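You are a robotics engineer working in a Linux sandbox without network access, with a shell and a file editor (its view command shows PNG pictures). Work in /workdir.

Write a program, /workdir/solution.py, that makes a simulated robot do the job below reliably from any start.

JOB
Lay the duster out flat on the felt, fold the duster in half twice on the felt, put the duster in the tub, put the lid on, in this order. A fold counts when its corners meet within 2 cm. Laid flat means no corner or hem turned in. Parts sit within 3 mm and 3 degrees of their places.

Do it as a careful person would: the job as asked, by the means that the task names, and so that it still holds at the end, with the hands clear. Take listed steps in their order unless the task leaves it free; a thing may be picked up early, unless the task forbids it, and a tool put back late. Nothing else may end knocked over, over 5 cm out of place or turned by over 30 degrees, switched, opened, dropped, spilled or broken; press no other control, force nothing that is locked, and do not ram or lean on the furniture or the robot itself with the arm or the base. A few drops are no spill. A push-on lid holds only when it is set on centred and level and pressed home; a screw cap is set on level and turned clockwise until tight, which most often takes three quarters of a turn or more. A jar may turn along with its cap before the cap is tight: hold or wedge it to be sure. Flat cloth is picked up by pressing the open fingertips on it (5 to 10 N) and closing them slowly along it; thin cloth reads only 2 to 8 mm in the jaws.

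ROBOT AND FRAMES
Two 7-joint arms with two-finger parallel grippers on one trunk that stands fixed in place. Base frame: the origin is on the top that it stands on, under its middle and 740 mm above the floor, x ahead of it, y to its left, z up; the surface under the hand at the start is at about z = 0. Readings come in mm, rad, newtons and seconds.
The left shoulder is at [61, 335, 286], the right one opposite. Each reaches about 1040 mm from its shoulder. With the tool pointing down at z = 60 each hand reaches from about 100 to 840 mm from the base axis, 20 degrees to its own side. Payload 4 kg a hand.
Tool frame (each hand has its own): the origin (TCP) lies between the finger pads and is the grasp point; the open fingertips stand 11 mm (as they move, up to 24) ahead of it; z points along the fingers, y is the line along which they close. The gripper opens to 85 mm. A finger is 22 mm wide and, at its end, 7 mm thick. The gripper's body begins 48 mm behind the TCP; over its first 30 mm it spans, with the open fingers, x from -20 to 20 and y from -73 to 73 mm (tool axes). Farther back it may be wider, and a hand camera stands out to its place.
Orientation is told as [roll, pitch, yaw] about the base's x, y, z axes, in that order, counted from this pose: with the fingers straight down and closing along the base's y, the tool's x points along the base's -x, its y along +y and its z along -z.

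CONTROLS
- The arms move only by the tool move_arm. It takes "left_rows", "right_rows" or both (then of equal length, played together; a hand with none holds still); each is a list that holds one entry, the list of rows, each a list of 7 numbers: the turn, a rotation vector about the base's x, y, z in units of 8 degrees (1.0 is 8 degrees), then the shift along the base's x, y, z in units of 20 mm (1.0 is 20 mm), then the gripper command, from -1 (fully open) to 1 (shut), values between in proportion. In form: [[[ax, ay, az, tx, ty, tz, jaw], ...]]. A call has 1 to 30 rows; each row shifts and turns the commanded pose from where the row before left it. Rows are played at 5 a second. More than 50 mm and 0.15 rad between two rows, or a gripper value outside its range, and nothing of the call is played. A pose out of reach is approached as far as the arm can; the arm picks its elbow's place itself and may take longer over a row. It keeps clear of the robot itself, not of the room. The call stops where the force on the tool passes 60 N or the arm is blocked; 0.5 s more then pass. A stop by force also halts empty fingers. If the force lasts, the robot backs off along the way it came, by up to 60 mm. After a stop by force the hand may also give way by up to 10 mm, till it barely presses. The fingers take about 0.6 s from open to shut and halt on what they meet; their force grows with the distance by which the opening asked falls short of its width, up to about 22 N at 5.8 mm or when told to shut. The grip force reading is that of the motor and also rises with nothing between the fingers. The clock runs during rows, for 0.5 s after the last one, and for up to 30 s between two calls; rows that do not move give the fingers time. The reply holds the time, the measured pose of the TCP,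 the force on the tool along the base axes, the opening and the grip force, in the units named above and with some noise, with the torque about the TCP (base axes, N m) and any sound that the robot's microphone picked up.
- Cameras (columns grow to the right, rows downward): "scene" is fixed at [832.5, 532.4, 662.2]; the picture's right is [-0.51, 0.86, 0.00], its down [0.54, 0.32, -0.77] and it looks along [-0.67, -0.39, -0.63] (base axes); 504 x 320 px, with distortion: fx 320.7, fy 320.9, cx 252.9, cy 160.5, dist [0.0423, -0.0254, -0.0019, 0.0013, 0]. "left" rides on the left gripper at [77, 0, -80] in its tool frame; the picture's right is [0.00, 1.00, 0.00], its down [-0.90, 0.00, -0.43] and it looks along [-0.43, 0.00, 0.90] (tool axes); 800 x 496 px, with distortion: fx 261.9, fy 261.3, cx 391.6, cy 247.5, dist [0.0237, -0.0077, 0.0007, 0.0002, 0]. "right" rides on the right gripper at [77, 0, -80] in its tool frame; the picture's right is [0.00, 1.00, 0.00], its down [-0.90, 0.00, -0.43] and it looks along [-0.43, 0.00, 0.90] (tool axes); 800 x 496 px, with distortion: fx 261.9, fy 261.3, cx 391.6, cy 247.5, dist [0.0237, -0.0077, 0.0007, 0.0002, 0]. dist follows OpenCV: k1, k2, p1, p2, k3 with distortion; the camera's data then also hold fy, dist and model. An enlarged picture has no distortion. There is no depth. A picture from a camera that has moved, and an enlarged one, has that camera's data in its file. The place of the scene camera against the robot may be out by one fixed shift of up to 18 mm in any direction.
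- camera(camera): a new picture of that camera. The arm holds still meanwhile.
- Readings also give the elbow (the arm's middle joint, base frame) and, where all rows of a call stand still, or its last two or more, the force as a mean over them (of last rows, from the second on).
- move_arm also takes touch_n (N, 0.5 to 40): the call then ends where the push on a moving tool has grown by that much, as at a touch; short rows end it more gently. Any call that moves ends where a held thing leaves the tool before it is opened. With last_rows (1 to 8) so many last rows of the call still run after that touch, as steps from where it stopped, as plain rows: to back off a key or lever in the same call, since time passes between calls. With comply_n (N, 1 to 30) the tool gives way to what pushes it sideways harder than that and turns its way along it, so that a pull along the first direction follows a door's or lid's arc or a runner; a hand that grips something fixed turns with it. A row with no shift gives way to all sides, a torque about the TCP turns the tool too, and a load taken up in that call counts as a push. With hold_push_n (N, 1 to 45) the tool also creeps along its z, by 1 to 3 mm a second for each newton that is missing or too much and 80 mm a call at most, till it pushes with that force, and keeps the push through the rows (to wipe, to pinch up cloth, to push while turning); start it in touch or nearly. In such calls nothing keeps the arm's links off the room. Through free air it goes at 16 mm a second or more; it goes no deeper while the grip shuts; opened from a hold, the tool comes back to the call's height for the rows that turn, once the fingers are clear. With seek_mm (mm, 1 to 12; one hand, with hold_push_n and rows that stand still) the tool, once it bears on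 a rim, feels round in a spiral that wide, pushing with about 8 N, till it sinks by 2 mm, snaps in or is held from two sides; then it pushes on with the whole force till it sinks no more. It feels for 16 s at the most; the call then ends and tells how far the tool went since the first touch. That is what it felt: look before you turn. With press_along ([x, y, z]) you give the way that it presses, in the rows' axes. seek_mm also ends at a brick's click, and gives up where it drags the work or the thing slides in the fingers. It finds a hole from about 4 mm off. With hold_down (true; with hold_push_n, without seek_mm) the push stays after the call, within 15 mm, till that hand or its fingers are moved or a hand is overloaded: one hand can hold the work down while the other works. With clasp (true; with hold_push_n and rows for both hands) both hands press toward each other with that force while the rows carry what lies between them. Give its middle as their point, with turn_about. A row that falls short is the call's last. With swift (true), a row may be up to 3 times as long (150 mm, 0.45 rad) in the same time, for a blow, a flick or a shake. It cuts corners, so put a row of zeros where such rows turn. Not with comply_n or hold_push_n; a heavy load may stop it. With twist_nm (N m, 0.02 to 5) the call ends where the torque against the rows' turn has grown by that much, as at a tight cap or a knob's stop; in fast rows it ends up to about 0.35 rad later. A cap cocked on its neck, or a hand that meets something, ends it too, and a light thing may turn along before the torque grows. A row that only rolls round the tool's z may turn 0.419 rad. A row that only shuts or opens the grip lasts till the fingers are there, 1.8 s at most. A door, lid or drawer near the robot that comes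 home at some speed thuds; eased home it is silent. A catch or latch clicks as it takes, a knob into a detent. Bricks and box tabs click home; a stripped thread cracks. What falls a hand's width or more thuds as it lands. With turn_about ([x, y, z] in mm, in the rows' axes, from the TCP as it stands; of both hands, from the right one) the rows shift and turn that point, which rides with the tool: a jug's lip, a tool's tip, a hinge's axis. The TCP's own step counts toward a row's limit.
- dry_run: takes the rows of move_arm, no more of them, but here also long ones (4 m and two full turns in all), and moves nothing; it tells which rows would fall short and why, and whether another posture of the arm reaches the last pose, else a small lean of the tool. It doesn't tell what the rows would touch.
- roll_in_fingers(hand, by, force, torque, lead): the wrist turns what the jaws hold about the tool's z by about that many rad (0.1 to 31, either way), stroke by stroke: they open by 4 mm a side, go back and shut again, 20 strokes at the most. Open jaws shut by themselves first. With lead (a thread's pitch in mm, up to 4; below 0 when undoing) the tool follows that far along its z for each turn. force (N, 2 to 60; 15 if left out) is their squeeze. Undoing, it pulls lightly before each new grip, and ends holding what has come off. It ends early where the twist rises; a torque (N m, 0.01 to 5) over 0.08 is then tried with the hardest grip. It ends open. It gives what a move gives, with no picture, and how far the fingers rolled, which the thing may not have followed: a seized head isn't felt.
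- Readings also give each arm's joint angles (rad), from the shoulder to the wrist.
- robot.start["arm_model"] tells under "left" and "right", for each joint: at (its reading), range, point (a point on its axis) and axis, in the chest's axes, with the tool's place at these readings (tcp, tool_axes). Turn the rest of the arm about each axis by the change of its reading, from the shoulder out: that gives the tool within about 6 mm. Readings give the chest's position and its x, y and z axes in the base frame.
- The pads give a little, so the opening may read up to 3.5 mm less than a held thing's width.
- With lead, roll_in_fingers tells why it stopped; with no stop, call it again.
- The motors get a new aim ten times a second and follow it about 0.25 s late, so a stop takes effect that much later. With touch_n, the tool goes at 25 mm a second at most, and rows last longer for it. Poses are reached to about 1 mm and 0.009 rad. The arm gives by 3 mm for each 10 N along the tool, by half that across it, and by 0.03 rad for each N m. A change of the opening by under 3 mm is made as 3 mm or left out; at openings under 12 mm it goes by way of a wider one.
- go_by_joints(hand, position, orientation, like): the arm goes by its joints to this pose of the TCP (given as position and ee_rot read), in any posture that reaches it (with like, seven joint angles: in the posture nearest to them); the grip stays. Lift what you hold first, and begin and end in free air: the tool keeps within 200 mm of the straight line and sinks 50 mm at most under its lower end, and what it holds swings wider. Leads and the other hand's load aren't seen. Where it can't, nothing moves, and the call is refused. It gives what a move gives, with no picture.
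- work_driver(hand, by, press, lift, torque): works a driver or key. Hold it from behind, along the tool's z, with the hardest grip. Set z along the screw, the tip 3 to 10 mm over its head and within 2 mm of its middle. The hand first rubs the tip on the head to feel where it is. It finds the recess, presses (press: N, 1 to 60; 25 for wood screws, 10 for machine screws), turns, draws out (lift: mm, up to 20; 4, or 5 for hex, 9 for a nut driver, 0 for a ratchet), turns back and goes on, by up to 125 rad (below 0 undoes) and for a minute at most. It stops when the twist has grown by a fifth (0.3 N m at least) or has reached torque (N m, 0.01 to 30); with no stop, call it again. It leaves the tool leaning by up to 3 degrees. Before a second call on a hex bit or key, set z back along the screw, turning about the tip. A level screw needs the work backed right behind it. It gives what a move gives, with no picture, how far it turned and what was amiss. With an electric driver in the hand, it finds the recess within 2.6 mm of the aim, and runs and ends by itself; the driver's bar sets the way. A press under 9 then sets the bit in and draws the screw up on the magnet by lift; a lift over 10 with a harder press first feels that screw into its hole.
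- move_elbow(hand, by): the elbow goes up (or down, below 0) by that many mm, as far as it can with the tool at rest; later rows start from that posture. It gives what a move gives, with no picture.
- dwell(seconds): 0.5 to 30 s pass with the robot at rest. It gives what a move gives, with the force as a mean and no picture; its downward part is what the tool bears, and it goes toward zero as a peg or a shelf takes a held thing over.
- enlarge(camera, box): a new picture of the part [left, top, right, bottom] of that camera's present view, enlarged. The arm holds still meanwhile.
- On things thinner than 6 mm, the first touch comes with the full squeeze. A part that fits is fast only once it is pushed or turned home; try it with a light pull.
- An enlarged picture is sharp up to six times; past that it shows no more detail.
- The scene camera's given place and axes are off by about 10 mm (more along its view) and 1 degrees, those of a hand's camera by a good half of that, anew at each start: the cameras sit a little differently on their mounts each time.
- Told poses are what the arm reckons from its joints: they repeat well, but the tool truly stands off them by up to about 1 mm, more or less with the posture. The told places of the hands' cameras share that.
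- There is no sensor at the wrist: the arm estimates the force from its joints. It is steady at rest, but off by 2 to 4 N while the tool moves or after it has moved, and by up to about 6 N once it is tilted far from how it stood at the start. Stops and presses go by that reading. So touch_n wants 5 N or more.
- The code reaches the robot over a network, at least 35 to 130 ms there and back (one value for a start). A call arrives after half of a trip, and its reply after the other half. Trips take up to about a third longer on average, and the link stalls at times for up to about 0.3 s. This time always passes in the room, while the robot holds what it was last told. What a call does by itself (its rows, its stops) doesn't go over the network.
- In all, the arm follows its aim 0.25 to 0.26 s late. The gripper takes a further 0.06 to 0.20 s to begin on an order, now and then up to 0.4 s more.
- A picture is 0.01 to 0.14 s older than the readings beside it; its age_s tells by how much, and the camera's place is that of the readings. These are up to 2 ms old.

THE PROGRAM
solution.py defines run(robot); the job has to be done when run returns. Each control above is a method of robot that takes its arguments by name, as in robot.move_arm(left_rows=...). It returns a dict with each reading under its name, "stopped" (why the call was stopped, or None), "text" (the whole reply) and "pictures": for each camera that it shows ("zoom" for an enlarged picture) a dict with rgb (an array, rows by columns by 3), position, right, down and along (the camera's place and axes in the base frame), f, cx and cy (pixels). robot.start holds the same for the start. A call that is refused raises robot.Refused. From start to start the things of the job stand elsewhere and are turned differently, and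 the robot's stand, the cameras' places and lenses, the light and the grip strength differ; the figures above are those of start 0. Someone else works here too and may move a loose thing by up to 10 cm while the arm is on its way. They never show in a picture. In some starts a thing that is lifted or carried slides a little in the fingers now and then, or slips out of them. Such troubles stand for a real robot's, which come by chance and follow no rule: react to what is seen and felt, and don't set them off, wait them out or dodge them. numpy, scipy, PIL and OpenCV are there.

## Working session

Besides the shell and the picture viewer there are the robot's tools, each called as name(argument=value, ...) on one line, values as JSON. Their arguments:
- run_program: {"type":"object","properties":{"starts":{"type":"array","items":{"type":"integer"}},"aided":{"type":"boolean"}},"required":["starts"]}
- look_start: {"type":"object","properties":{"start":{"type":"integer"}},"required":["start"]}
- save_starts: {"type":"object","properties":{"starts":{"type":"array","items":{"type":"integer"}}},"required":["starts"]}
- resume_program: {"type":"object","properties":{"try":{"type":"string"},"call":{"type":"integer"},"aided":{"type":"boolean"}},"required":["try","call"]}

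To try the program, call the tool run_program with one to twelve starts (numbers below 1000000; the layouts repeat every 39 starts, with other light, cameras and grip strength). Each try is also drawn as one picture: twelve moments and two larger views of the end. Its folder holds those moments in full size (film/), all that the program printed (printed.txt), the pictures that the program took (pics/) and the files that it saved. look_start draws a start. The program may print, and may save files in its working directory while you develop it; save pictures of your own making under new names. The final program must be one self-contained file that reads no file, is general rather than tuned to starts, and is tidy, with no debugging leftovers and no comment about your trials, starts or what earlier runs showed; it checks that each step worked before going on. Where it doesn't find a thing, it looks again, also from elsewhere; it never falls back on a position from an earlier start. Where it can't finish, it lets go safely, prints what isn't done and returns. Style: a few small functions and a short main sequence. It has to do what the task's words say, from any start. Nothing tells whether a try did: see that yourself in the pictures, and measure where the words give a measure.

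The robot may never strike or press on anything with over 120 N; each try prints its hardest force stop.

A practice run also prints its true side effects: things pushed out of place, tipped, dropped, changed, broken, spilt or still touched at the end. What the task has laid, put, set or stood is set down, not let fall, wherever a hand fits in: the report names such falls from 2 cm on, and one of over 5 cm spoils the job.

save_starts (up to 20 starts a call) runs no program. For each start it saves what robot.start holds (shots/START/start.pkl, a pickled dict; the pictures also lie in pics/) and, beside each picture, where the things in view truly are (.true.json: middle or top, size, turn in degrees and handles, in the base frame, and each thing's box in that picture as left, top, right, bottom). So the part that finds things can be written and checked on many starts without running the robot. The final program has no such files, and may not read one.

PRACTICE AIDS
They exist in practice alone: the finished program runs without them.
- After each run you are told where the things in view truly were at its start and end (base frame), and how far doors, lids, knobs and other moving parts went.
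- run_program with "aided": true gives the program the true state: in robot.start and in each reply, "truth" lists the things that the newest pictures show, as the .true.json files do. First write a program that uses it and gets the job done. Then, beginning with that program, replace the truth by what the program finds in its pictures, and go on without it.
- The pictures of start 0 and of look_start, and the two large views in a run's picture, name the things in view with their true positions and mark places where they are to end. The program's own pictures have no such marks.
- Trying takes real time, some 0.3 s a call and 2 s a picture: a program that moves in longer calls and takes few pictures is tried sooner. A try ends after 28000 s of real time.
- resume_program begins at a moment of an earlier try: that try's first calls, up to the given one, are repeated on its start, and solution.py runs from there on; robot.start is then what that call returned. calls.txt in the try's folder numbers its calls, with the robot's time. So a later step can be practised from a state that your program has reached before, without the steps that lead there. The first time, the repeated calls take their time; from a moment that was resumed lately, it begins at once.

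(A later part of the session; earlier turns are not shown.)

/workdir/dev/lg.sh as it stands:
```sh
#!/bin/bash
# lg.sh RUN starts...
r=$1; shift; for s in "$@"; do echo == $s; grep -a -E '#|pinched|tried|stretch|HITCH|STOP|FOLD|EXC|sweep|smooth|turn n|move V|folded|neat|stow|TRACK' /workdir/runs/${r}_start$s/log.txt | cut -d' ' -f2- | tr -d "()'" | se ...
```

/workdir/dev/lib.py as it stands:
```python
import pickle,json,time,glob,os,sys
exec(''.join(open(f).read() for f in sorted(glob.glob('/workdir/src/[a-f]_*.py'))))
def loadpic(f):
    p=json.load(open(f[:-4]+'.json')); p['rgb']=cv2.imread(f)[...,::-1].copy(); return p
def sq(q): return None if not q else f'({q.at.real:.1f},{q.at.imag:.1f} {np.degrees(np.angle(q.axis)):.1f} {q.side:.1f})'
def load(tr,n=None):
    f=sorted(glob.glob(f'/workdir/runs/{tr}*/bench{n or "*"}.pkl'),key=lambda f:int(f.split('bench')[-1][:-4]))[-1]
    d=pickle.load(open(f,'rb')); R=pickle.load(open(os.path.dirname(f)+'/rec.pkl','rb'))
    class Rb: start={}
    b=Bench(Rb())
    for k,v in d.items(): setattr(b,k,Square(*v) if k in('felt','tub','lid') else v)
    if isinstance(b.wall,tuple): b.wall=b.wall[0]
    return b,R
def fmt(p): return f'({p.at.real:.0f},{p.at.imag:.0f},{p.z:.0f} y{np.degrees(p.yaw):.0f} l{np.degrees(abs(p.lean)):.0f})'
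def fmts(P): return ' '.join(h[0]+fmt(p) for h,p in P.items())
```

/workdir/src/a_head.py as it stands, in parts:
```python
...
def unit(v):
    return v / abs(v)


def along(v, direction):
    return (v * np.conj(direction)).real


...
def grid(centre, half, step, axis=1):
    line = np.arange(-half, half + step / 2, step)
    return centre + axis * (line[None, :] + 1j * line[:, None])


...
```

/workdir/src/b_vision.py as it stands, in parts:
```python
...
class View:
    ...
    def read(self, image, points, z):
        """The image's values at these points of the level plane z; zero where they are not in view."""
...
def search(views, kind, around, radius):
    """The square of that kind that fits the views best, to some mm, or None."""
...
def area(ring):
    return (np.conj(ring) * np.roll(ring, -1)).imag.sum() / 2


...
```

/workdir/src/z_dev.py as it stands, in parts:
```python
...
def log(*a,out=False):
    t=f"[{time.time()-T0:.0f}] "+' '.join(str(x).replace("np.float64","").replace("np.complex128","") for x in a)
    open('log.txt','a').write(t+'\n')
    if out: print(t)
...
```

```bash
cd /workdir; bash dev/lg.sh 096 0 3 5 6 7 10
```

```text
== 0

#1 n28 t38 0.257 V1 d5.6 41 [l 9.0 r 7.3] tried [r 2.7 l 2.4] st 0 171->288 2.4 2.7 hitch: duster slipped out of fingers [fold_and_stow flatten spread follow] 49 HITCH 49 duster slipped out 
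#2 n58 t114 0.613 V1 d1.4 63 [l 6.7 r 7.7] tried [l 2.0 r 2.4] st 0 207->223 2.0 2.4 
#3 n78 t153 0.809 V1 d2.1 84 [l 7.3 r 8.9] tried [r 3.1 l 2.4] st 0 220->238 2.4 2.7 
#4 n99 t199 0.823 V1 d1.1 104 [l 7.7 r 7.7] tried [r 2.4 l 2.4] st 0 197->216 2.4 2.4 HITCH 112 duster slipped out of fingers 114 STOP row 11 left hand: held thing left tool 
#5 n126 t245 0.278 V0 d2.1 131 [l 8.3 r 8.1] tried [l 3.1 r 2.7] hitch: there is no way to lay duster from this hold [fold_and_stow flatten spread hang] 134 HITCH 134 there is no way to lay 
#6 n148 t278 0.256 V1 d0.9 153 [l 8.2 r 9.0] tried [l 6.5 r 3.1] st 0 226->268 6.1 3.1 
#7 n180 t346 0.295 V0 d4.1 190 [l 6.6 r 8.2] tried [r 2.7 l 2.4] hitch: there is no way to lay duster from this hold [fold_and_stow flatten spread hang] 191 HITCH 191 there is no way to lay 
#8 n203 t396 0.293 V1 d3.7 213 [l 8.1 r 7.3] tried [r 2.7 l 2.4] HITCH 216 duster slipped out of fingers 218 STOP row 11 right hand: held thing left tool 
#9 n231 t448 0.349 V0 d4.1 241 [l 7.3 r 8.1] tried [l 3.7 r 3.1] st 0 150->177 3.7 3.1 
#10 n256 t500 0.582 V1 d5.9 HITCH 260 no clear way for right and left arm 
#11 n266 t515 0.576 V0 d3.3 271 [l 7.4 r 9.0] tried [l 2.4 r 2.4] st 0 130->158 2.4 2.4 
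#12 n286 t555 0.653 V1 d1.4 HITCH 293 pinch took nothing 
#13 n301 t582 0.660 V0 d2.5 306 [l 7.0 r 10.0] tried [r 2.0 l 2.0] st 0 170->179 2.0 2.4 
#14 n321 t625 0.818 V1 d2.8 326 [l 8.5 r 7.9] tried [r 2.4 l 2.0] st 0 162->176 2.0 2.4 
#15 n341 t665 0.766 V1 d3.3 346 [l 7.2 r 7.9] tried [r 3.1 l 2.0] st 0 175->210 2.0 3.1 
#16 n361 t706 0.873 sweep n 361 28 sweep n 368 12 
#17 n378 t737 0.875 V1 d2.1 384 [l 7.9 r 7.6] tried [r 2.4 l 2.4] HITCH 387 duster slipped out of fingers 389 STOP row 5 right hand: held thing left tool 
#18 n401 t776 0.288 V0 d1.2 412 [l 8.1 r 8.4] tried [l 3.1 r 3.7] LIMIT 
== 3

#1 n23 t36 0.242 V1 d4.4 29 [l 7.7 r 8.2] tried [l 2.8 r 2.0] st 0 157->225 2.8 2.0 
#2 n47 t86 0.279 V1 d7.1 52 [l 7.1 r 8.0] tried [r 2.4 l 3.6] st 0 93->102 3.6 2.4 
#3 n67 t130 0.637 V0 d0.9 74 [l 7.8 r 8.6] tried [l 1.6 r 1.6] st 0 164->178 1.6 2.0 
#4 n89 t177 0.776 V1 d1.5 94 [l 8.8 r 8.5] tried [r 2.4 l 2.0] st 0 199->220 2.0 2.4 
#5 n109 t221 0.638 V0 d3.5 115 [l 9.4 r 7.5] tried [l 2.0 r 3.6] 120 STOP row 16 left hand: held thing left tool st 0 134->195 0.0 2.8 
#6 n134 t270 0.473 V1 d4.6 139 [l 7.7 r 8.8] tried [l 2.0 r 2.8] st 0 136->156 1.6 2.8 
#7 n154 t311 0.618 V1 d3.2 159 [l 9.1 r 8.8] tried [r 2.4 l 2.0] st 0 154->166 2.0 2.4 
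#8 n174 t349 0.725 V0 d2.7 179 [l 9.0 r 8.8] tried [r 2.4 l 1.6] st 0 161->180 1.6 2.0 
#9 n194 t389 0.734 V1 d3.9 199 [l 7.1 r 8.6] tried [l 2.8 r 2.0] st 0 182->203 2.8 2.0 
#10 n214 t430 0.834 V0 d1.6 220 [l 8.0 r 8.5] tried [l 2.0 r 2.0] st 0 147->162 2.0 2.0 
#11 n235 t477 0.832 V1 d1.2 240 [l 9.2 r 7.7] tried [l 2.4 r 2.8] st 0 206->218 2.4 2.8 
#12 n255 t519 0.823 V0 d2.7 260 [l 9.1 r 8.8] tried [r 1.6 l 2.0] st 0 141->186 2.0 1.6 
#13 n275 t563 0.818 V0 d1.9 280 [l 6.5 r 8.3] tried [r 1.6 l 2.0] st 0 162->179 2.0 1.6 
#14 n295 t604 0.864 V0 d2.1 300 [l 6.9 r 8.1] tried [r 2.0 l 2.0] st 0 141->163 2.0 2.0 
#15 n315 t643 0.744 V1 d2.7 320 [l 7.9 r 8.1] tried [l 2.0 r 2.0] st 0 188->205 2.0 2.0 
#16 n335 t685 0.804 V1 d4.2 340 [l 8.6 r 8.5] tried [l 2.4 r 1.6] st 0 213->231 2.4 1.6 
#17 n355 t726 0.847 V1 d2.0 360 [l 10.0 r 9.0] tried [r 10.0 l 2.0] st 0 182->203 2.4 10.0 
#18 n375 t771 0.803 V0 d1.8 381 [l 6.9 r 8.4] tried [l 2.0 r 2.0] st 0 153->166 2.0 2.0 LIMIT 
== 5

#1 n22 t38 0.249 V1 d7.2 HITCH 27 no clear way for left and right arm 
#2 n33 t56 0.250 V1 d16.1 HITCH 37 no clear way for right and left arm 
#3 n43 t68 0.239 V1 d19.2 HITCH 47 no clear way for right and left arm 
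#4 n53 t81 0.239 V0 d28.8 HITCH 57 no clear way for right and left arm 
#5 n63 t93 0.239 V1 d27.7 HITCH 67 no clear way for right and left arm 
#6 n73 t106 0.249 V0 d35.7 HITCH 77 no clear way for right and left arm 
#7 n83 t118 0.248 V1 d38.7 HITCH 87 no clear way for right and left arm 
#8 n93 t130 0.238 V0 d48.5 100 [l 7.7] tried [l 3.2] 
#9 n113 t170 0.305 V0 d4.5 HITCH 122 pinch took nothing 
#10 n130 t206 0.335 V0 d4.1 135 [l 6.6 r 8.0] tried [r 1.1 l 1.5] st 0 169->246 1.5 1.1 
#11 n151 t255 0.428 V0 d1.5 156 [l 8.9 r 9.7] tried [l 2.1 r 2.9] st 0 145->154 2.1 2.9 
#12 n171 t294 0.400 V0 d7.5 177 [l 5.5 r 8.2] tried [l 2.1 r 2.5] st 0 138->163 2.1 2.5 
#13 n193 t340 0.417 V1 d4.4 198 [l 9.2 r 7.9] tried [l 2.1 r 2.9] st 0 183->197 2.1 2.9 
#14 n213 t380 0.442 V0 d4.6 218 [l 8.3 r 9.2] tried [l 2.5 r 2.5] st 0 152->160 2.5 2.5 
#15 n234 t421 0.408 V1 d4.0 239 [l 6.9 r 7.3] tried [l 2.9 r 1.5] st 0 185->216 2.9 1.5 
#16 n254 t465 0.692 V0 d2.3 259 [l 7.6 r 6.4] tried [r 2.1 l 2.5] st 0 172->180 2.5 2.1 
#17 n274 t507 0.744 V1 d1.4 279 [l 10.4 r 8.5] tried [l 2.1 r 2.1] st 0 204->210 2.1 2.5 
#18 n295 t550 0.802 V1 d2.4 300 [l 7.9 r 8.7] tried [r 8.0 l 1.5] st 0 214->244 1.5 8.4 
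#19 n315 t592 0.641 V0 d2.6 321 [l 8.4 r 8.3] tried [l 7.6 r 2.1] st 0 123->125 7.6 2.1 
#20 n336 t634 0.691 V1 d2.8 341 [l 8.1 r 8.5] tried [r 8.4 l 3.6] st 0 190->215 3.6 8.7 
#21 n356 t675 0.703 V0 d3.5 361 [l 7.8 r 8.8] tried [l 1.5 r 2.1] st 0 123->151 1.5 2.1 
#22 n376 t717 0.719 V1 d3.7 381 [l 8.5 r 6.8] tried [r 2.5 l 2.1] st 0 207->221 2.1 2.5 
#23 n396 t756 0.732 V0 d5.6 402 [l 9.9 r 9.0] tried [l 2.1 r 2.1] hitch: there is no way to lay duster from this hold [fold_and_stow flatten spread hang] 405 HITCH 405 there is no way to lay
#24 n420 t792 0.679 V0 d2.6 LIMIT 
== 6

#1 n31 t48 0.234 V1 d5.9 HITCH 36 no clear way for right and left arm 
#2 n42 t65 0.242 V1 d17.2 48 [l 7.6] tried [l 3.6] 
#3 n58 t104 0.346 V1 d4.3 63 [l 8.2 r 7.0] tried [r 2.0 l 2.0] st 0 149->187 2.0 2.0 
#4 n78 t148 0.701 V0 d3.8 83 [l 8.1 r 7.2] tried [r 2.3 l 2.0] st 0 125->146 2.0 2.3 
#5 n98 t190 0.835 V0 d1.7 103 [l 7.5 r 7.5] tried [l 2.0 r 2.0] st 0 158->178 2.0 2.0 
#6 n118 t231 0.915 sweep n 118 10 hitch: duster has been moved [tidy sweep_out sweep_out hover] 122 HITCH 122 duster has been moved 
#7 n129 t247 0.915 V1 d1.2 137 [l 9.0 r 7.6] tried [r 2.3 l 1.6] st 1 205->210 1.6 2.3 
#8 n150 t287 0.874 sweep n 150 11 
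#9 n160 t302 0.896 smooth n 160 
#10 n190 t362 0.963 197 [l 7.8 r 8.1] 
#11 n205 t403 0.480 folded? 297 1 n205 len 147 wid 303 way 16 [16 295] 214 [l 7.0] 
#12 n228 t462 0.287 folded? 148 0 n228 len 186 wid 170 way 76 [104 27] folded? 297 0 n228 len 162 wid 200 way 16 [104 27] V1 d7.8 234 [l 8.1 r 8.7] tried [l 3.2 r 4.0] st 0 118->131 3.2 4.0 
#13 n252 t505 0.275 V0 d6.5 258 [l 6.0 r 7.3] tried [r 2.0 l 2.3] hitch: there is no way to lay duster from this hold [fold_and_stow flatten spread hang] 261 HITCH 261 there is no way to lay
== 7

#1 n23 t32 0.244 V1 d11.6 30 [l 8.0] tried [l 1.9] 
#2 n44 t104 0.208 V1 d3.0 49 [l 9.0 r 8.3] tried [r 2.6 l 3.2] HITCH 52 duster slipped out of fingers 54 STOP row 11 right hand: 60 N 58 STOP row 9 left hand: 81 N 
#3 n66 t149 0.294 V1 d14.7 71 [l 6.7 r 9.0] tried [l 2.6 r 1.6] HITCH 75 pinch did not hold 
#4 n83 t178 0.299 V1 d19.8 89 [l 8.1] tried [l 1.9] 
#5 n99 t221 0.350 V1 d1.9 104 [l 6.9 r 8.3] tried [r 3.5 l 2.6] HITCH 108 pinch did not hold 
#6 n116 t251 0.362 V0 d2.9 121 [l 8.1 r 7.4] tried [l 12.2 r 2.9] HITCH 125 pinch did not hold 
#7 n133 t279 0.371 V0 d0.6 138 [l 6.0 r 8.3] tried [r 3.2 l 1.6] st 0 168->219 1.6 3.5 
#8 n156 t324 0.514 V0 d1.8 HITCH 163 pinch took nothing 
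#9 n171 t349 0.539 V0 d2.0 176 [l 8.9 r 7.8] tried [r 3.5 l 9.0] st 0 158->243 9.0 3.5 
#10 n191 t394 0.701 V0 d5.0 HITCH 198 pinch took nothing 
#11 n206 t424 0.751 V1 d3.4 211 [l 8.0 r 7.7] tried [l 1.9 r 2.6] st 0 220->241 1.9 2.6 
#12 n226 t468 0.780 V0 d1.4 231 [l 7.9 r 9.4] tried [r 1.9 l 2.6] st 0 162->178 2.6 1.9 
#13 n246 t509 0.893 sweep n 246 24 
#14 n256 t524 0.923 V1 d0.8 263 [l 8.8 r 8.0] tried [l 2.6 r 1.9] st 1 202->208 2.6 1.9 
#15 n276 t562 0.835 V1 d2.4 HITCH 283 pinch took nothing 
#16 n291 t590 0.837 V0 d1.3 296 [l 8.0 r 8.7] tried [l 2.6 r 1.9] HITCH 300 pinch did not hold 
#17 n308 t622 0.851 V1 d-0.5 313 [l 7.4 r 8.0] tried [l 1.3 r 2.9] 316 STOP row 8 left hand: held thing left tool HITCH 316 duster slipped out of fingers 
#18 n329 t658 0.256 V0 d2.3 334 [l 6.8 r 8.9] tried [l 3.2 r 2.9] st 0 117->145 3.2 2.6 
#19 n349 t700 0.451 V0 d2.9 HITCH 357 pinch took nothing 
#20 n365 t733 0.453 V1 d5.1 HITCH 372 pinch took nothing 
#21 n380 t760 0.458 V0 d2.2 385 [l 6.7 r 9.1] tried [r 2.6 l 3.2] st 0 140->148 3.2 2.6 
#22 n400 t800 0.586 V0 d4.8 LIMIT 
== 10

#1 n23 t35 0.239 V1 d8.0 30 [l 8.7 r 9.5] tried [r 2.9 l 2.4] st 0 129->232 2.4 2.9 
#2 n48 t93 0.375 V1 d4.4 53 [l 8.9 r 6.9] tried [l 2.9 r 1.9] st 0 130->128 2.9 1.9 
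#3 n68 t130 0.553 V0 d2.8 73 [l 9.2 r 8.8] tried [r 2.9 l 1.9] st 0 164->177 1.9 2.9 
#4 n88 t169 0.833 V0 d1.4 93 [l 9.4 r 7.8] tried [l 2.4 r 1.6] st 0 147->178 2.4 1.6 
#5 n108 t209 0.860 sweep n 108 4 
#6 n118 t223 0.866 smooth n 118 
#7 n146 t282 0.907 V0 d1.0 153 [l 8.0 r 8.1] tried [l 2.4 r 1.9] st 1 169->175 2.4 1.9 
#8 n166 t319 0.886 V1 d2.0 171 [l 9.2 r 6.7] tried [r 1.9 l 2.4] st 0 200->209 1.9 1.9 
#9 n186 t358 0.863 sweep n 186 19 
#10 n199 t386 0.867 smooth n 199 
#11 n226 t440 0.931 smooth n 226 
#12 n254 t499 0.957 261 [l 9.0 r 6.0] 
#13 n269 t542 0.498 folded? 297 1 n269 len 155 wid 303 way 14 [9 292] 278 [l 6.6] 
#14 n293 t602 0.272 folded? 148 0 n293 len 153 wid 165 way 74 [16 30] folded? 297 0 n293 len 163 wid 159 way 14 [16 30] V0 d10.1 300 [r 8.7] tried [r 2.4] 
#15 n310 t649 0.461 V0 d2.6 315 [l 8.5 r 7.8] tried [r 8.8 l 3.2] st 0 170->176 3.2 2.9 
#16 n330 t689 0.615 V1 d2.0 335 [l 7.8 r 6.6] tried [l 1.6 r 2.4] st 0 197->232 1.6 2.4 
#17 n350 t727 0.781 V1 d4.8 356 [l 9.0 r 7.3] tried [l 1.9 r 2.9] st 0 227->245 1.9 2.9 
#18 n371 t770 0.850 V1 d1.5 376 [l 10.2 r 9.3] tried [l 1.9 r 1.9] st 0 207->222 1.9 1.9 LIMIT 
```

```bash
cd /workdir; cat dev/rec.py; W=200 C=9 python dev/rec.py 096 3:1-18 10:1-18
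```

```text
# rec.py RUN starts [first last] : montage of recorded looks
exec(open('/workdir/dev/lib.py').read())
run=sys.argv[1]; W=int(os.environ.get('W',250)); cols=int(os.environ.get('C',8)); ims=[]
for s in sys.argv[2].split(','):
    s,_,sel=s.partition(':')
    R=pickle.load(open(glob.glob(f'/workdir/runs/{run}_*start{s}*/rec.pkl')[0] if s else glob.glob(f'/workdir/runs/{run}*/rec.pkl')[0],'rb')); idx=list(range(len(R)))
    if sel: a,_,b=sel.partition('-'); idx=idx[int(a)-1:int(b or a)]
    for i in idx:
        r=R[i]; im=np.ascontiguousarray(r['img'][...,::-1]); n=im.shape[0]
        im=np.clip((im.astype(float)-30)*1.35,0,255).astype(np.uint8)
        px=lambda p:(int(round(((p-r['P0'])/r['ax']).real)),int(round(-((p-r['P0'])/r['ax']).imag)))
        for k,c in enumerate(r['truth'].get('own_corners',[])): cv2.circle(im,px(complex(*c[:2])),7,(0,0,255),2)
        for g in r.get('grips',[]): cv2.drawMarker(im,px(g),(255,0,0),cv2.MARKER_CROSS,22,3)
        m=r['ring'].mean(); x,y=px(m); h=int(os.environ.get('H',235)); im=cv2.copyMakeBorder(im,400,400,400,400,0)[y+400-h:y+400+h,x+400-h:x+400+h]
        im=cv2.resize(im,(W,W),interpolation=cv2.INTER_AREA); cv2.putText(im,f"{s}#{i+1} {area(r['ring'])/297**2:.2f} {r.get('tag','')}",(3,13),0,0.45,(255,255,255),1); ims.append(im)
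    while len(ims)%cols and not os.environ.get('PACK'): ims.append(np.zeros((W,W,3),np.uint8))
while len(ims)%cols: ims.append(np.zeros((W,W,3),np.uint8))
cv2.imwrite('/workdir/view/m.png',np.vstack([np.hstack(ims[i:i+cols]) for i in range(0,len(ims),cols)]))
```

View /workdir/view/m.png

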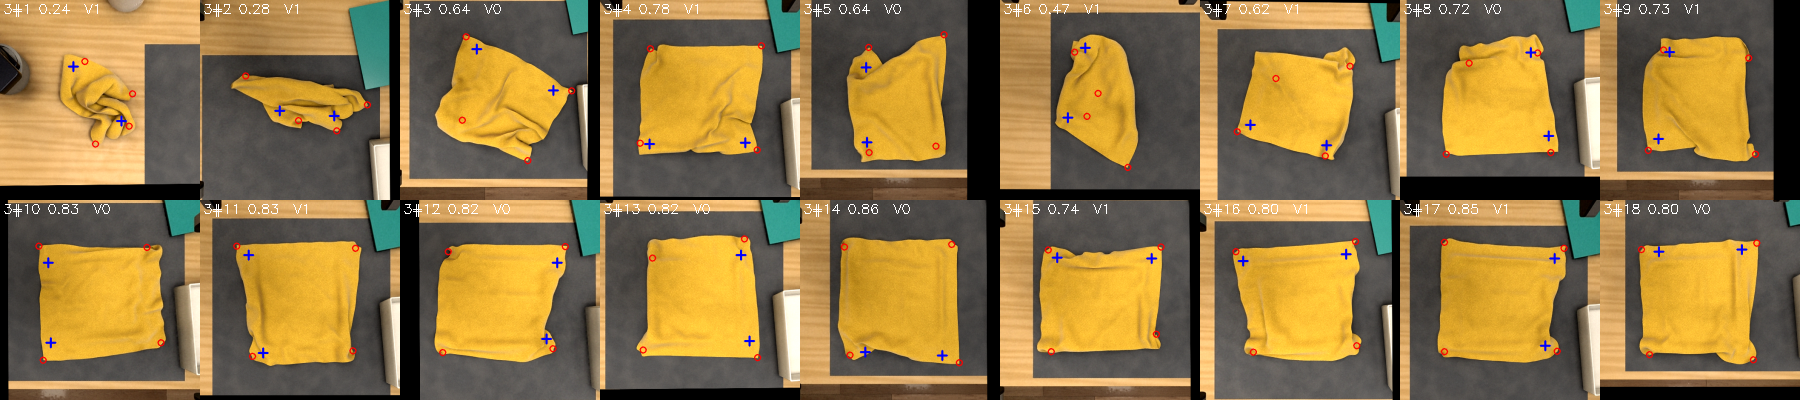

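```bash
cd /workdir; cat dev/lib.py | head -30; grep -l swift dev/*.py; cat > dev/held.py <<'E'
# held.py RUN s:a-b,... : results of two-hand lays, held hem on top
import re
exec(open('/workdir/dev/lib.py').read())
W=int(os.environ.get('W',300)); cols=int(os.environ.get('C',6)); ims=[]; MIN=float(os.environ.get('MIN',0.7))
for spec in sys.argv[1:]:
  run,_,ss=spec.partition('/')
  for s in ss.split(','):
    s,_,sel=s.partition(':')
    d=glob.glob(f'/workdir/runs/{run}_*start{s}')[0]; R=pickle.load(open(d+'/rec.pkl','rb'))
    last=None; rel={}; var=''
    for l in open(d+'/log.txt',errors='ignore'):
        if 'move V' in l: var=re.search(r'move (V.)',l).group(1)
        if ' wipe ' in l: last=[complex(float(a),float(b)) for a,b in re.findall(r"'\((-?\d+),(-?\d+),",l)]
        if 'HITCH' in l: last=None
        m=re.search(r'\] #(\d+) ',l)
        if m:
            if last and len(last)==2: rel[int(m.group(1))-1]=(last,var)
            last=None
    a,_,b=(sel or '1-99').partition('-')
    for i,(g,var) in rel.items():
        r=R[i]
        if not int(a)<=i+1<=int(b or a) or area(R[i-1]['ring'])/297**2<MIN: continue
        im=np.clip((r['img'][...,::-1].astype(float)-30)*1.35,0,255).astype(np.uint8)
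        m=r['ring'].mean(); ax=unit(g[1]-g[0]); ax=ax if along(np.mean(g)-m,1j*ax)>0 else -ax
        h=185; P=grid(m,h,2*h/W,ax)[::-1]; q=(P-r['P0'])/r['ax']
        im=cv2.remap(im,np.float32(q.real),np.float32(-q.imag),cv2.INTER_LINEAR)[:W,:W].copy()
        px=lambda p:(int(W/2+((p-m)/ax).real*W/2/h),int(W/2-((p-m)/ax).imag*W/2/h))
        for k,c in enumerate(r['truth'].get('own_corners',[])): cv2.circle(im,px(complex(*c[:2])),4,(0,0,255),1); cv2.putText(im,f'{k}:{c[2]:.0f}',px(m+(complex(*c[:2])-m)*0.72),0,0.4,(0,0,200),1)
        for p in g: cv2.drawMarker(im,px(p),(255,0,0),cv2.MARKER_CROSS,10,1)
        cv2.putText(im,f"{run}/{s}#{i+1} {area(R[i-1]['ring'])/297**2:.2f}>{area(r['ring'])/297**2:.2f} {var}",(3,13),0,0.45,(255,255,255),1); ims.append(im)
while len(ims)%cols: ims.append(np.zeros((W,W,3),np.uint8))
cv2.imwrite('/workdir/view/m.png',np.vstack([np.hstack(ims[i:i+cols]) for i in range(0,len(ims),cols)])); print(len(ims))
E
MIN=0.75 W=300 C=6 python dev/held.py 096/3,10,6,0,7
```

```text
import pickle,json,time,glob,os,sys
exec(''.join(open(f).read() for f in sorted(glob.glob('/workdir/src/[a-f]_*.py'))))
def loadpic(f):
    p=json.load(open(f[:-4]+'.json')); p['rgb']=cv2.imread(f)[...,::-1].copy(); return p
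def sq(q): return None if not q else f'({q.at.real:.1f},{q.at.imag:.1f} {np.degrees(np.angle(q.axis)):.1f} {q.side:.1f})'
def load(tr,n=None):
    f=sorted(glob.glob(f'/workdir/runs/{tr}*/bench{n or "*"}.pkl'),key=lambda f:int(f.split('bench')[-1][:-4]))[-1]
    d=pickle.load(open(f,'rb')); R=pickle.load(open(os.path.dirname(f)+'/rec.pkl','rb'))
    class Rb: start={}
    b=Bench(Rb())
    for k,v in d.items(): setattr(b,k,Square(*v) if k in('felt','tub','lid') else v)
    if isinstance(b.wall,tuple): b.wall=b.wall[0]
    return b,R
def fmt(p): return f'({p.at.real:.0f},{p.at.imag:.0f},{p.z:.0f} y{np.degrees(p.yaw):.0f} l{np.degrees(abs(p.lean)):.0f})'
def fmts(P): return ' '.join(h[0]+fmt(p) for h,p in P.items())
24
```

View /workdir/view/m.png

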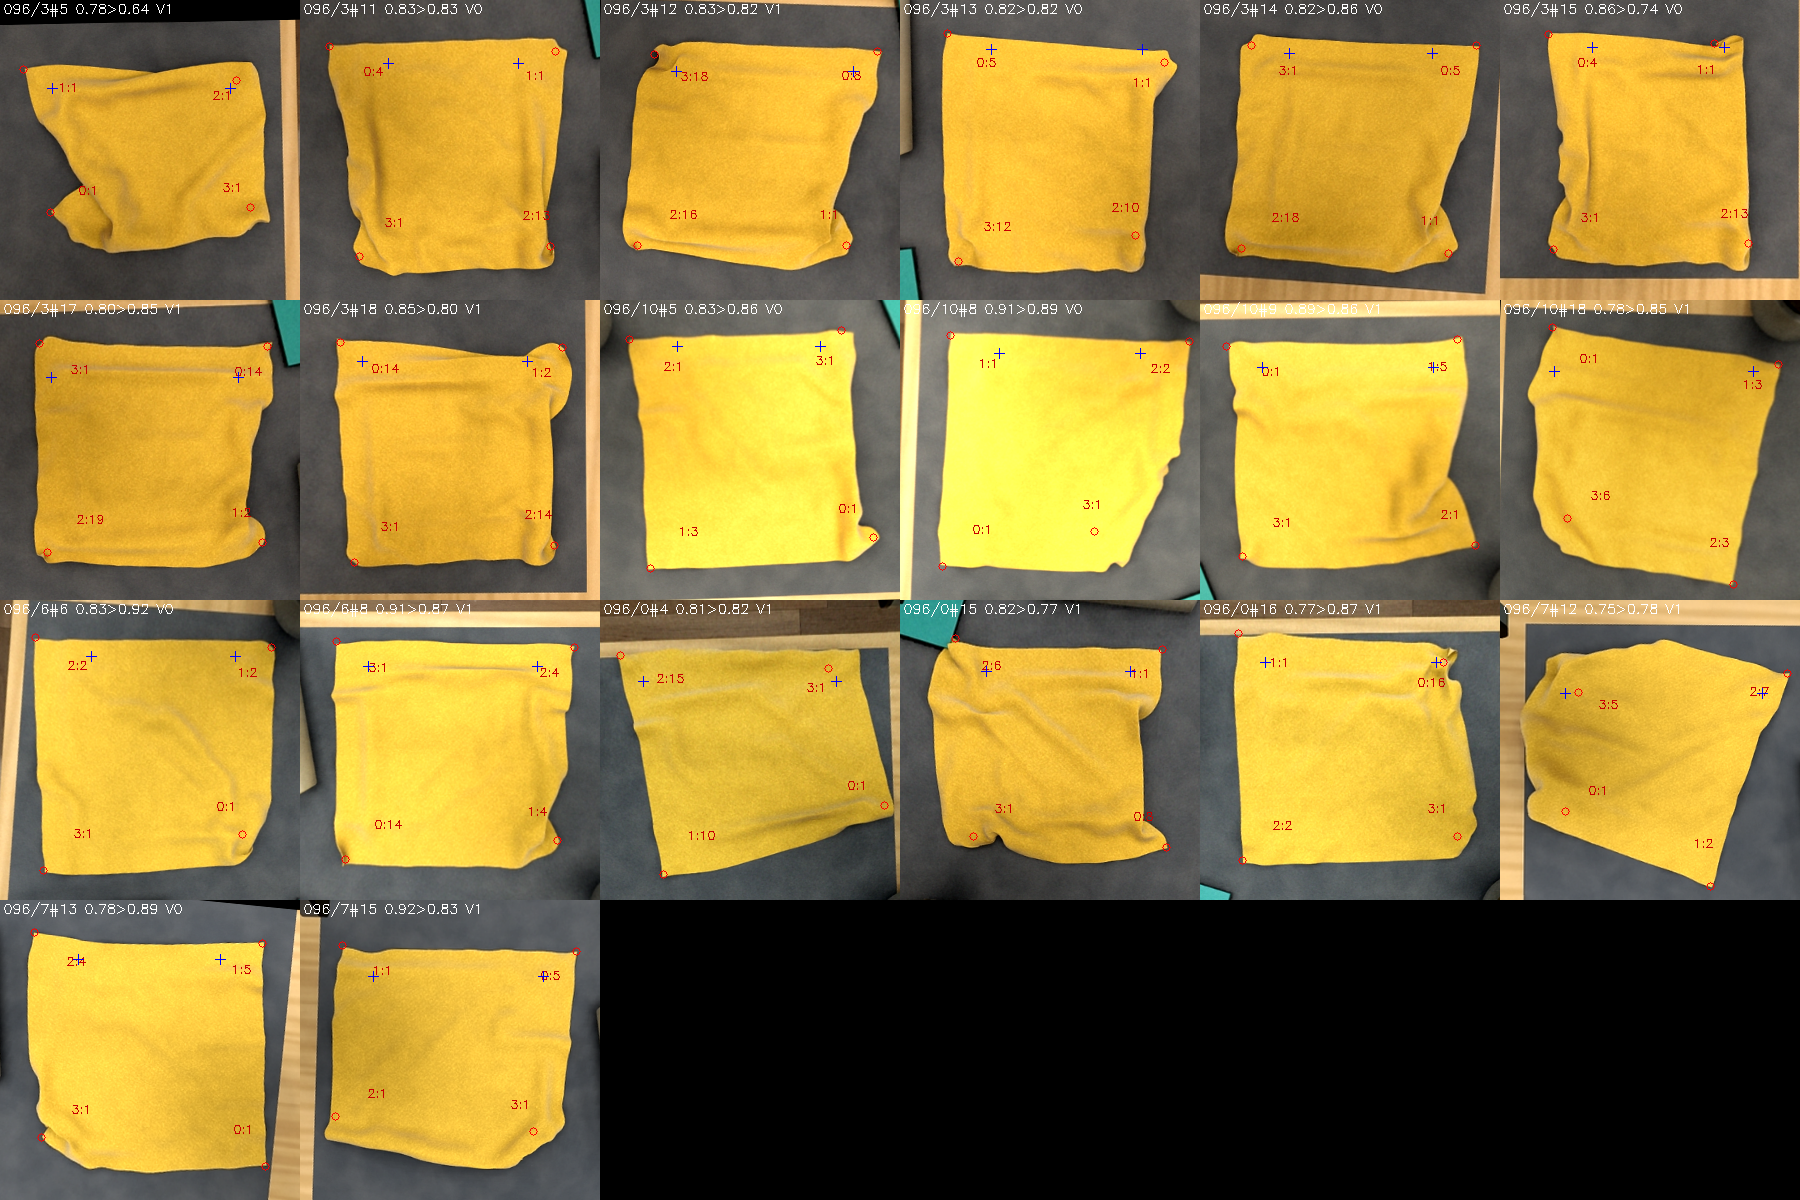

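```bash
cd /workdir/dev; wc -c *.py | tail -80 | awk '{printf "%s:%s ",$2,$1}'; echo; grep -h -o -E "^def [a-z_0-9]+" e*.py x*.py y*.py z1.py t*.py h11.py r[123].py k.py | sort | uniq -c | sort -rn | awk '{printf "%s(%s) ",$3,$1}'; echo; ls ../runs | tr '\n' ' '
```

```text
both.py:449 col.py:1275 common.py:1568 crn.py:1453 crn2.py:1531 e1.py:356 e10.py:849 e11.py:2534 e12.py:3736 e13.py:1325 e14.py:2608 e15.py:1398 e16.py:4754 e16f.py:6874 e17.py:2651 e17f.py:4771 e18.py:1491 e19.py:3471 e2.py:1099 e20.py:2491 e20f.py:4599 e3.py:705 e4.py:1094 e5.py:1095 e6.py:1892 e7.py:1343 e8.py:2624 e9.py:1303 h11.py:2108 held.py:2079 hq.py:1315 k.py:1854 lib.py:949 mast.py:1186 mock.py:3922 mont.py:785 multi.py:1064 plan.py:1317 r1.py:405 r2.py:702 r3.py:546 rec.py:1550 rect.py:536 resume.py:379 sheet.py:1110 t1.py:1045 t2.py:823 t3.py:904 t3_.py:1942 t4.py:756 t4_.py:2915 t5_.py:2439 tk.py:841 x.py:7688 x1.py:2333 x2.py:3197 x3.py:3796 x4.py:4769 x5.py:4293 x6.py:591 x7.py:1933 y1.py:255 y2.py:991 y3.py:1344 y4.py:1945 y5.py:1467 z1.py:2137 total:131550 
test(42) hem_first(11) shut(6) mv(6) land(6) fold_x(6) packet_frame(4) turn_plans(3) ridge_fold(3) fold_t(3) close(3) turn_holds(2) turn_cost(2) tow_plans(2) tow_path(2) strip(2) show(2) push(2) press_stances(2) press(2) pin(2) lay_path(2) frame_of(2) fold_a(2) end_plans(2) end_path(2) end_grips(2) crimp(2) after(2) yaw_to(1) wp(1) unpinch(1) unit(1) two_hands(1) turn_over(1) top(1) tool(1) tip(1) tc(1) sweep(1) state(1) square_err(1) spy_cam(1) spots2(1) slow(1) slide(1) set_down(1) sc(1) rz(1) rubx(1) round_at(1) reach(1) project(1) probe(1) pinch2(1) pick_yaw(1) ori(1) open_grips(1) meet(1) j7yaw(1) fold_z(1) fold_c(1) fold(1) dirv(1) ang(1) 
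003_start2 004_start2 005_start2 006_start2 007_start2 008_start2 009_start2 010_start2 011_start2 012_start2 013_start2 014_start2 015_start2 016_start2 017_start2 018_start2 019_start2 020_start2 021_start0 021_start1 021_start2 021_start32 021_start4 021_start7 021_start8 021_start9 022_start0 022_start1 022_start32 022_start4 022_start8 022_start9 023_start0 023_start2 023_start3 023_start5 023_start8 023_start9 024_start0 024_start2 024_start3 024_start5 024_start8 024_start9 025_start0 025_start10 025_start11 025_start2 025_start3 025_start9 026_start10 027_start2 028_start2 029_start2 030_start2 031_start2 032_start2 033_start2 034_start2 035_start2 036_start2 037_start2 038_start2 039_start2 040_start2 041_start2 042_start2 043_start2 044_start2 045_start2 046_start2 047_start9 048_start2 049_start2 050_start2 051_start2 052_start2 053_start2 054_start9 055_start9 056_start9 057_start2 058_start2 059_start2 060_start2 061_start2 062_start2 063_start2 064_start2 065_start2 066_start2 067_start2 068_start2 069_start2 070_start2 071_start2 072_start2 073_start2 074_start2 075_start2 076_start2 077_start2 078_start2 079_start2 080_start0 080_start10 080_start3 080_start5 080_start6 080_start7 081_start3 082_start3 083_start3 084_start3 085_start3 086_start3 087_start3 088_start3 089_start3 090_start3 091_start6 092_start6 093_start0 093_start10 093_start3 093_start5 093_start6 093_start7 094_start3 095_start10 096_start0 096_start10 096_start3 096_start5 096_start6 096_start7 
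```

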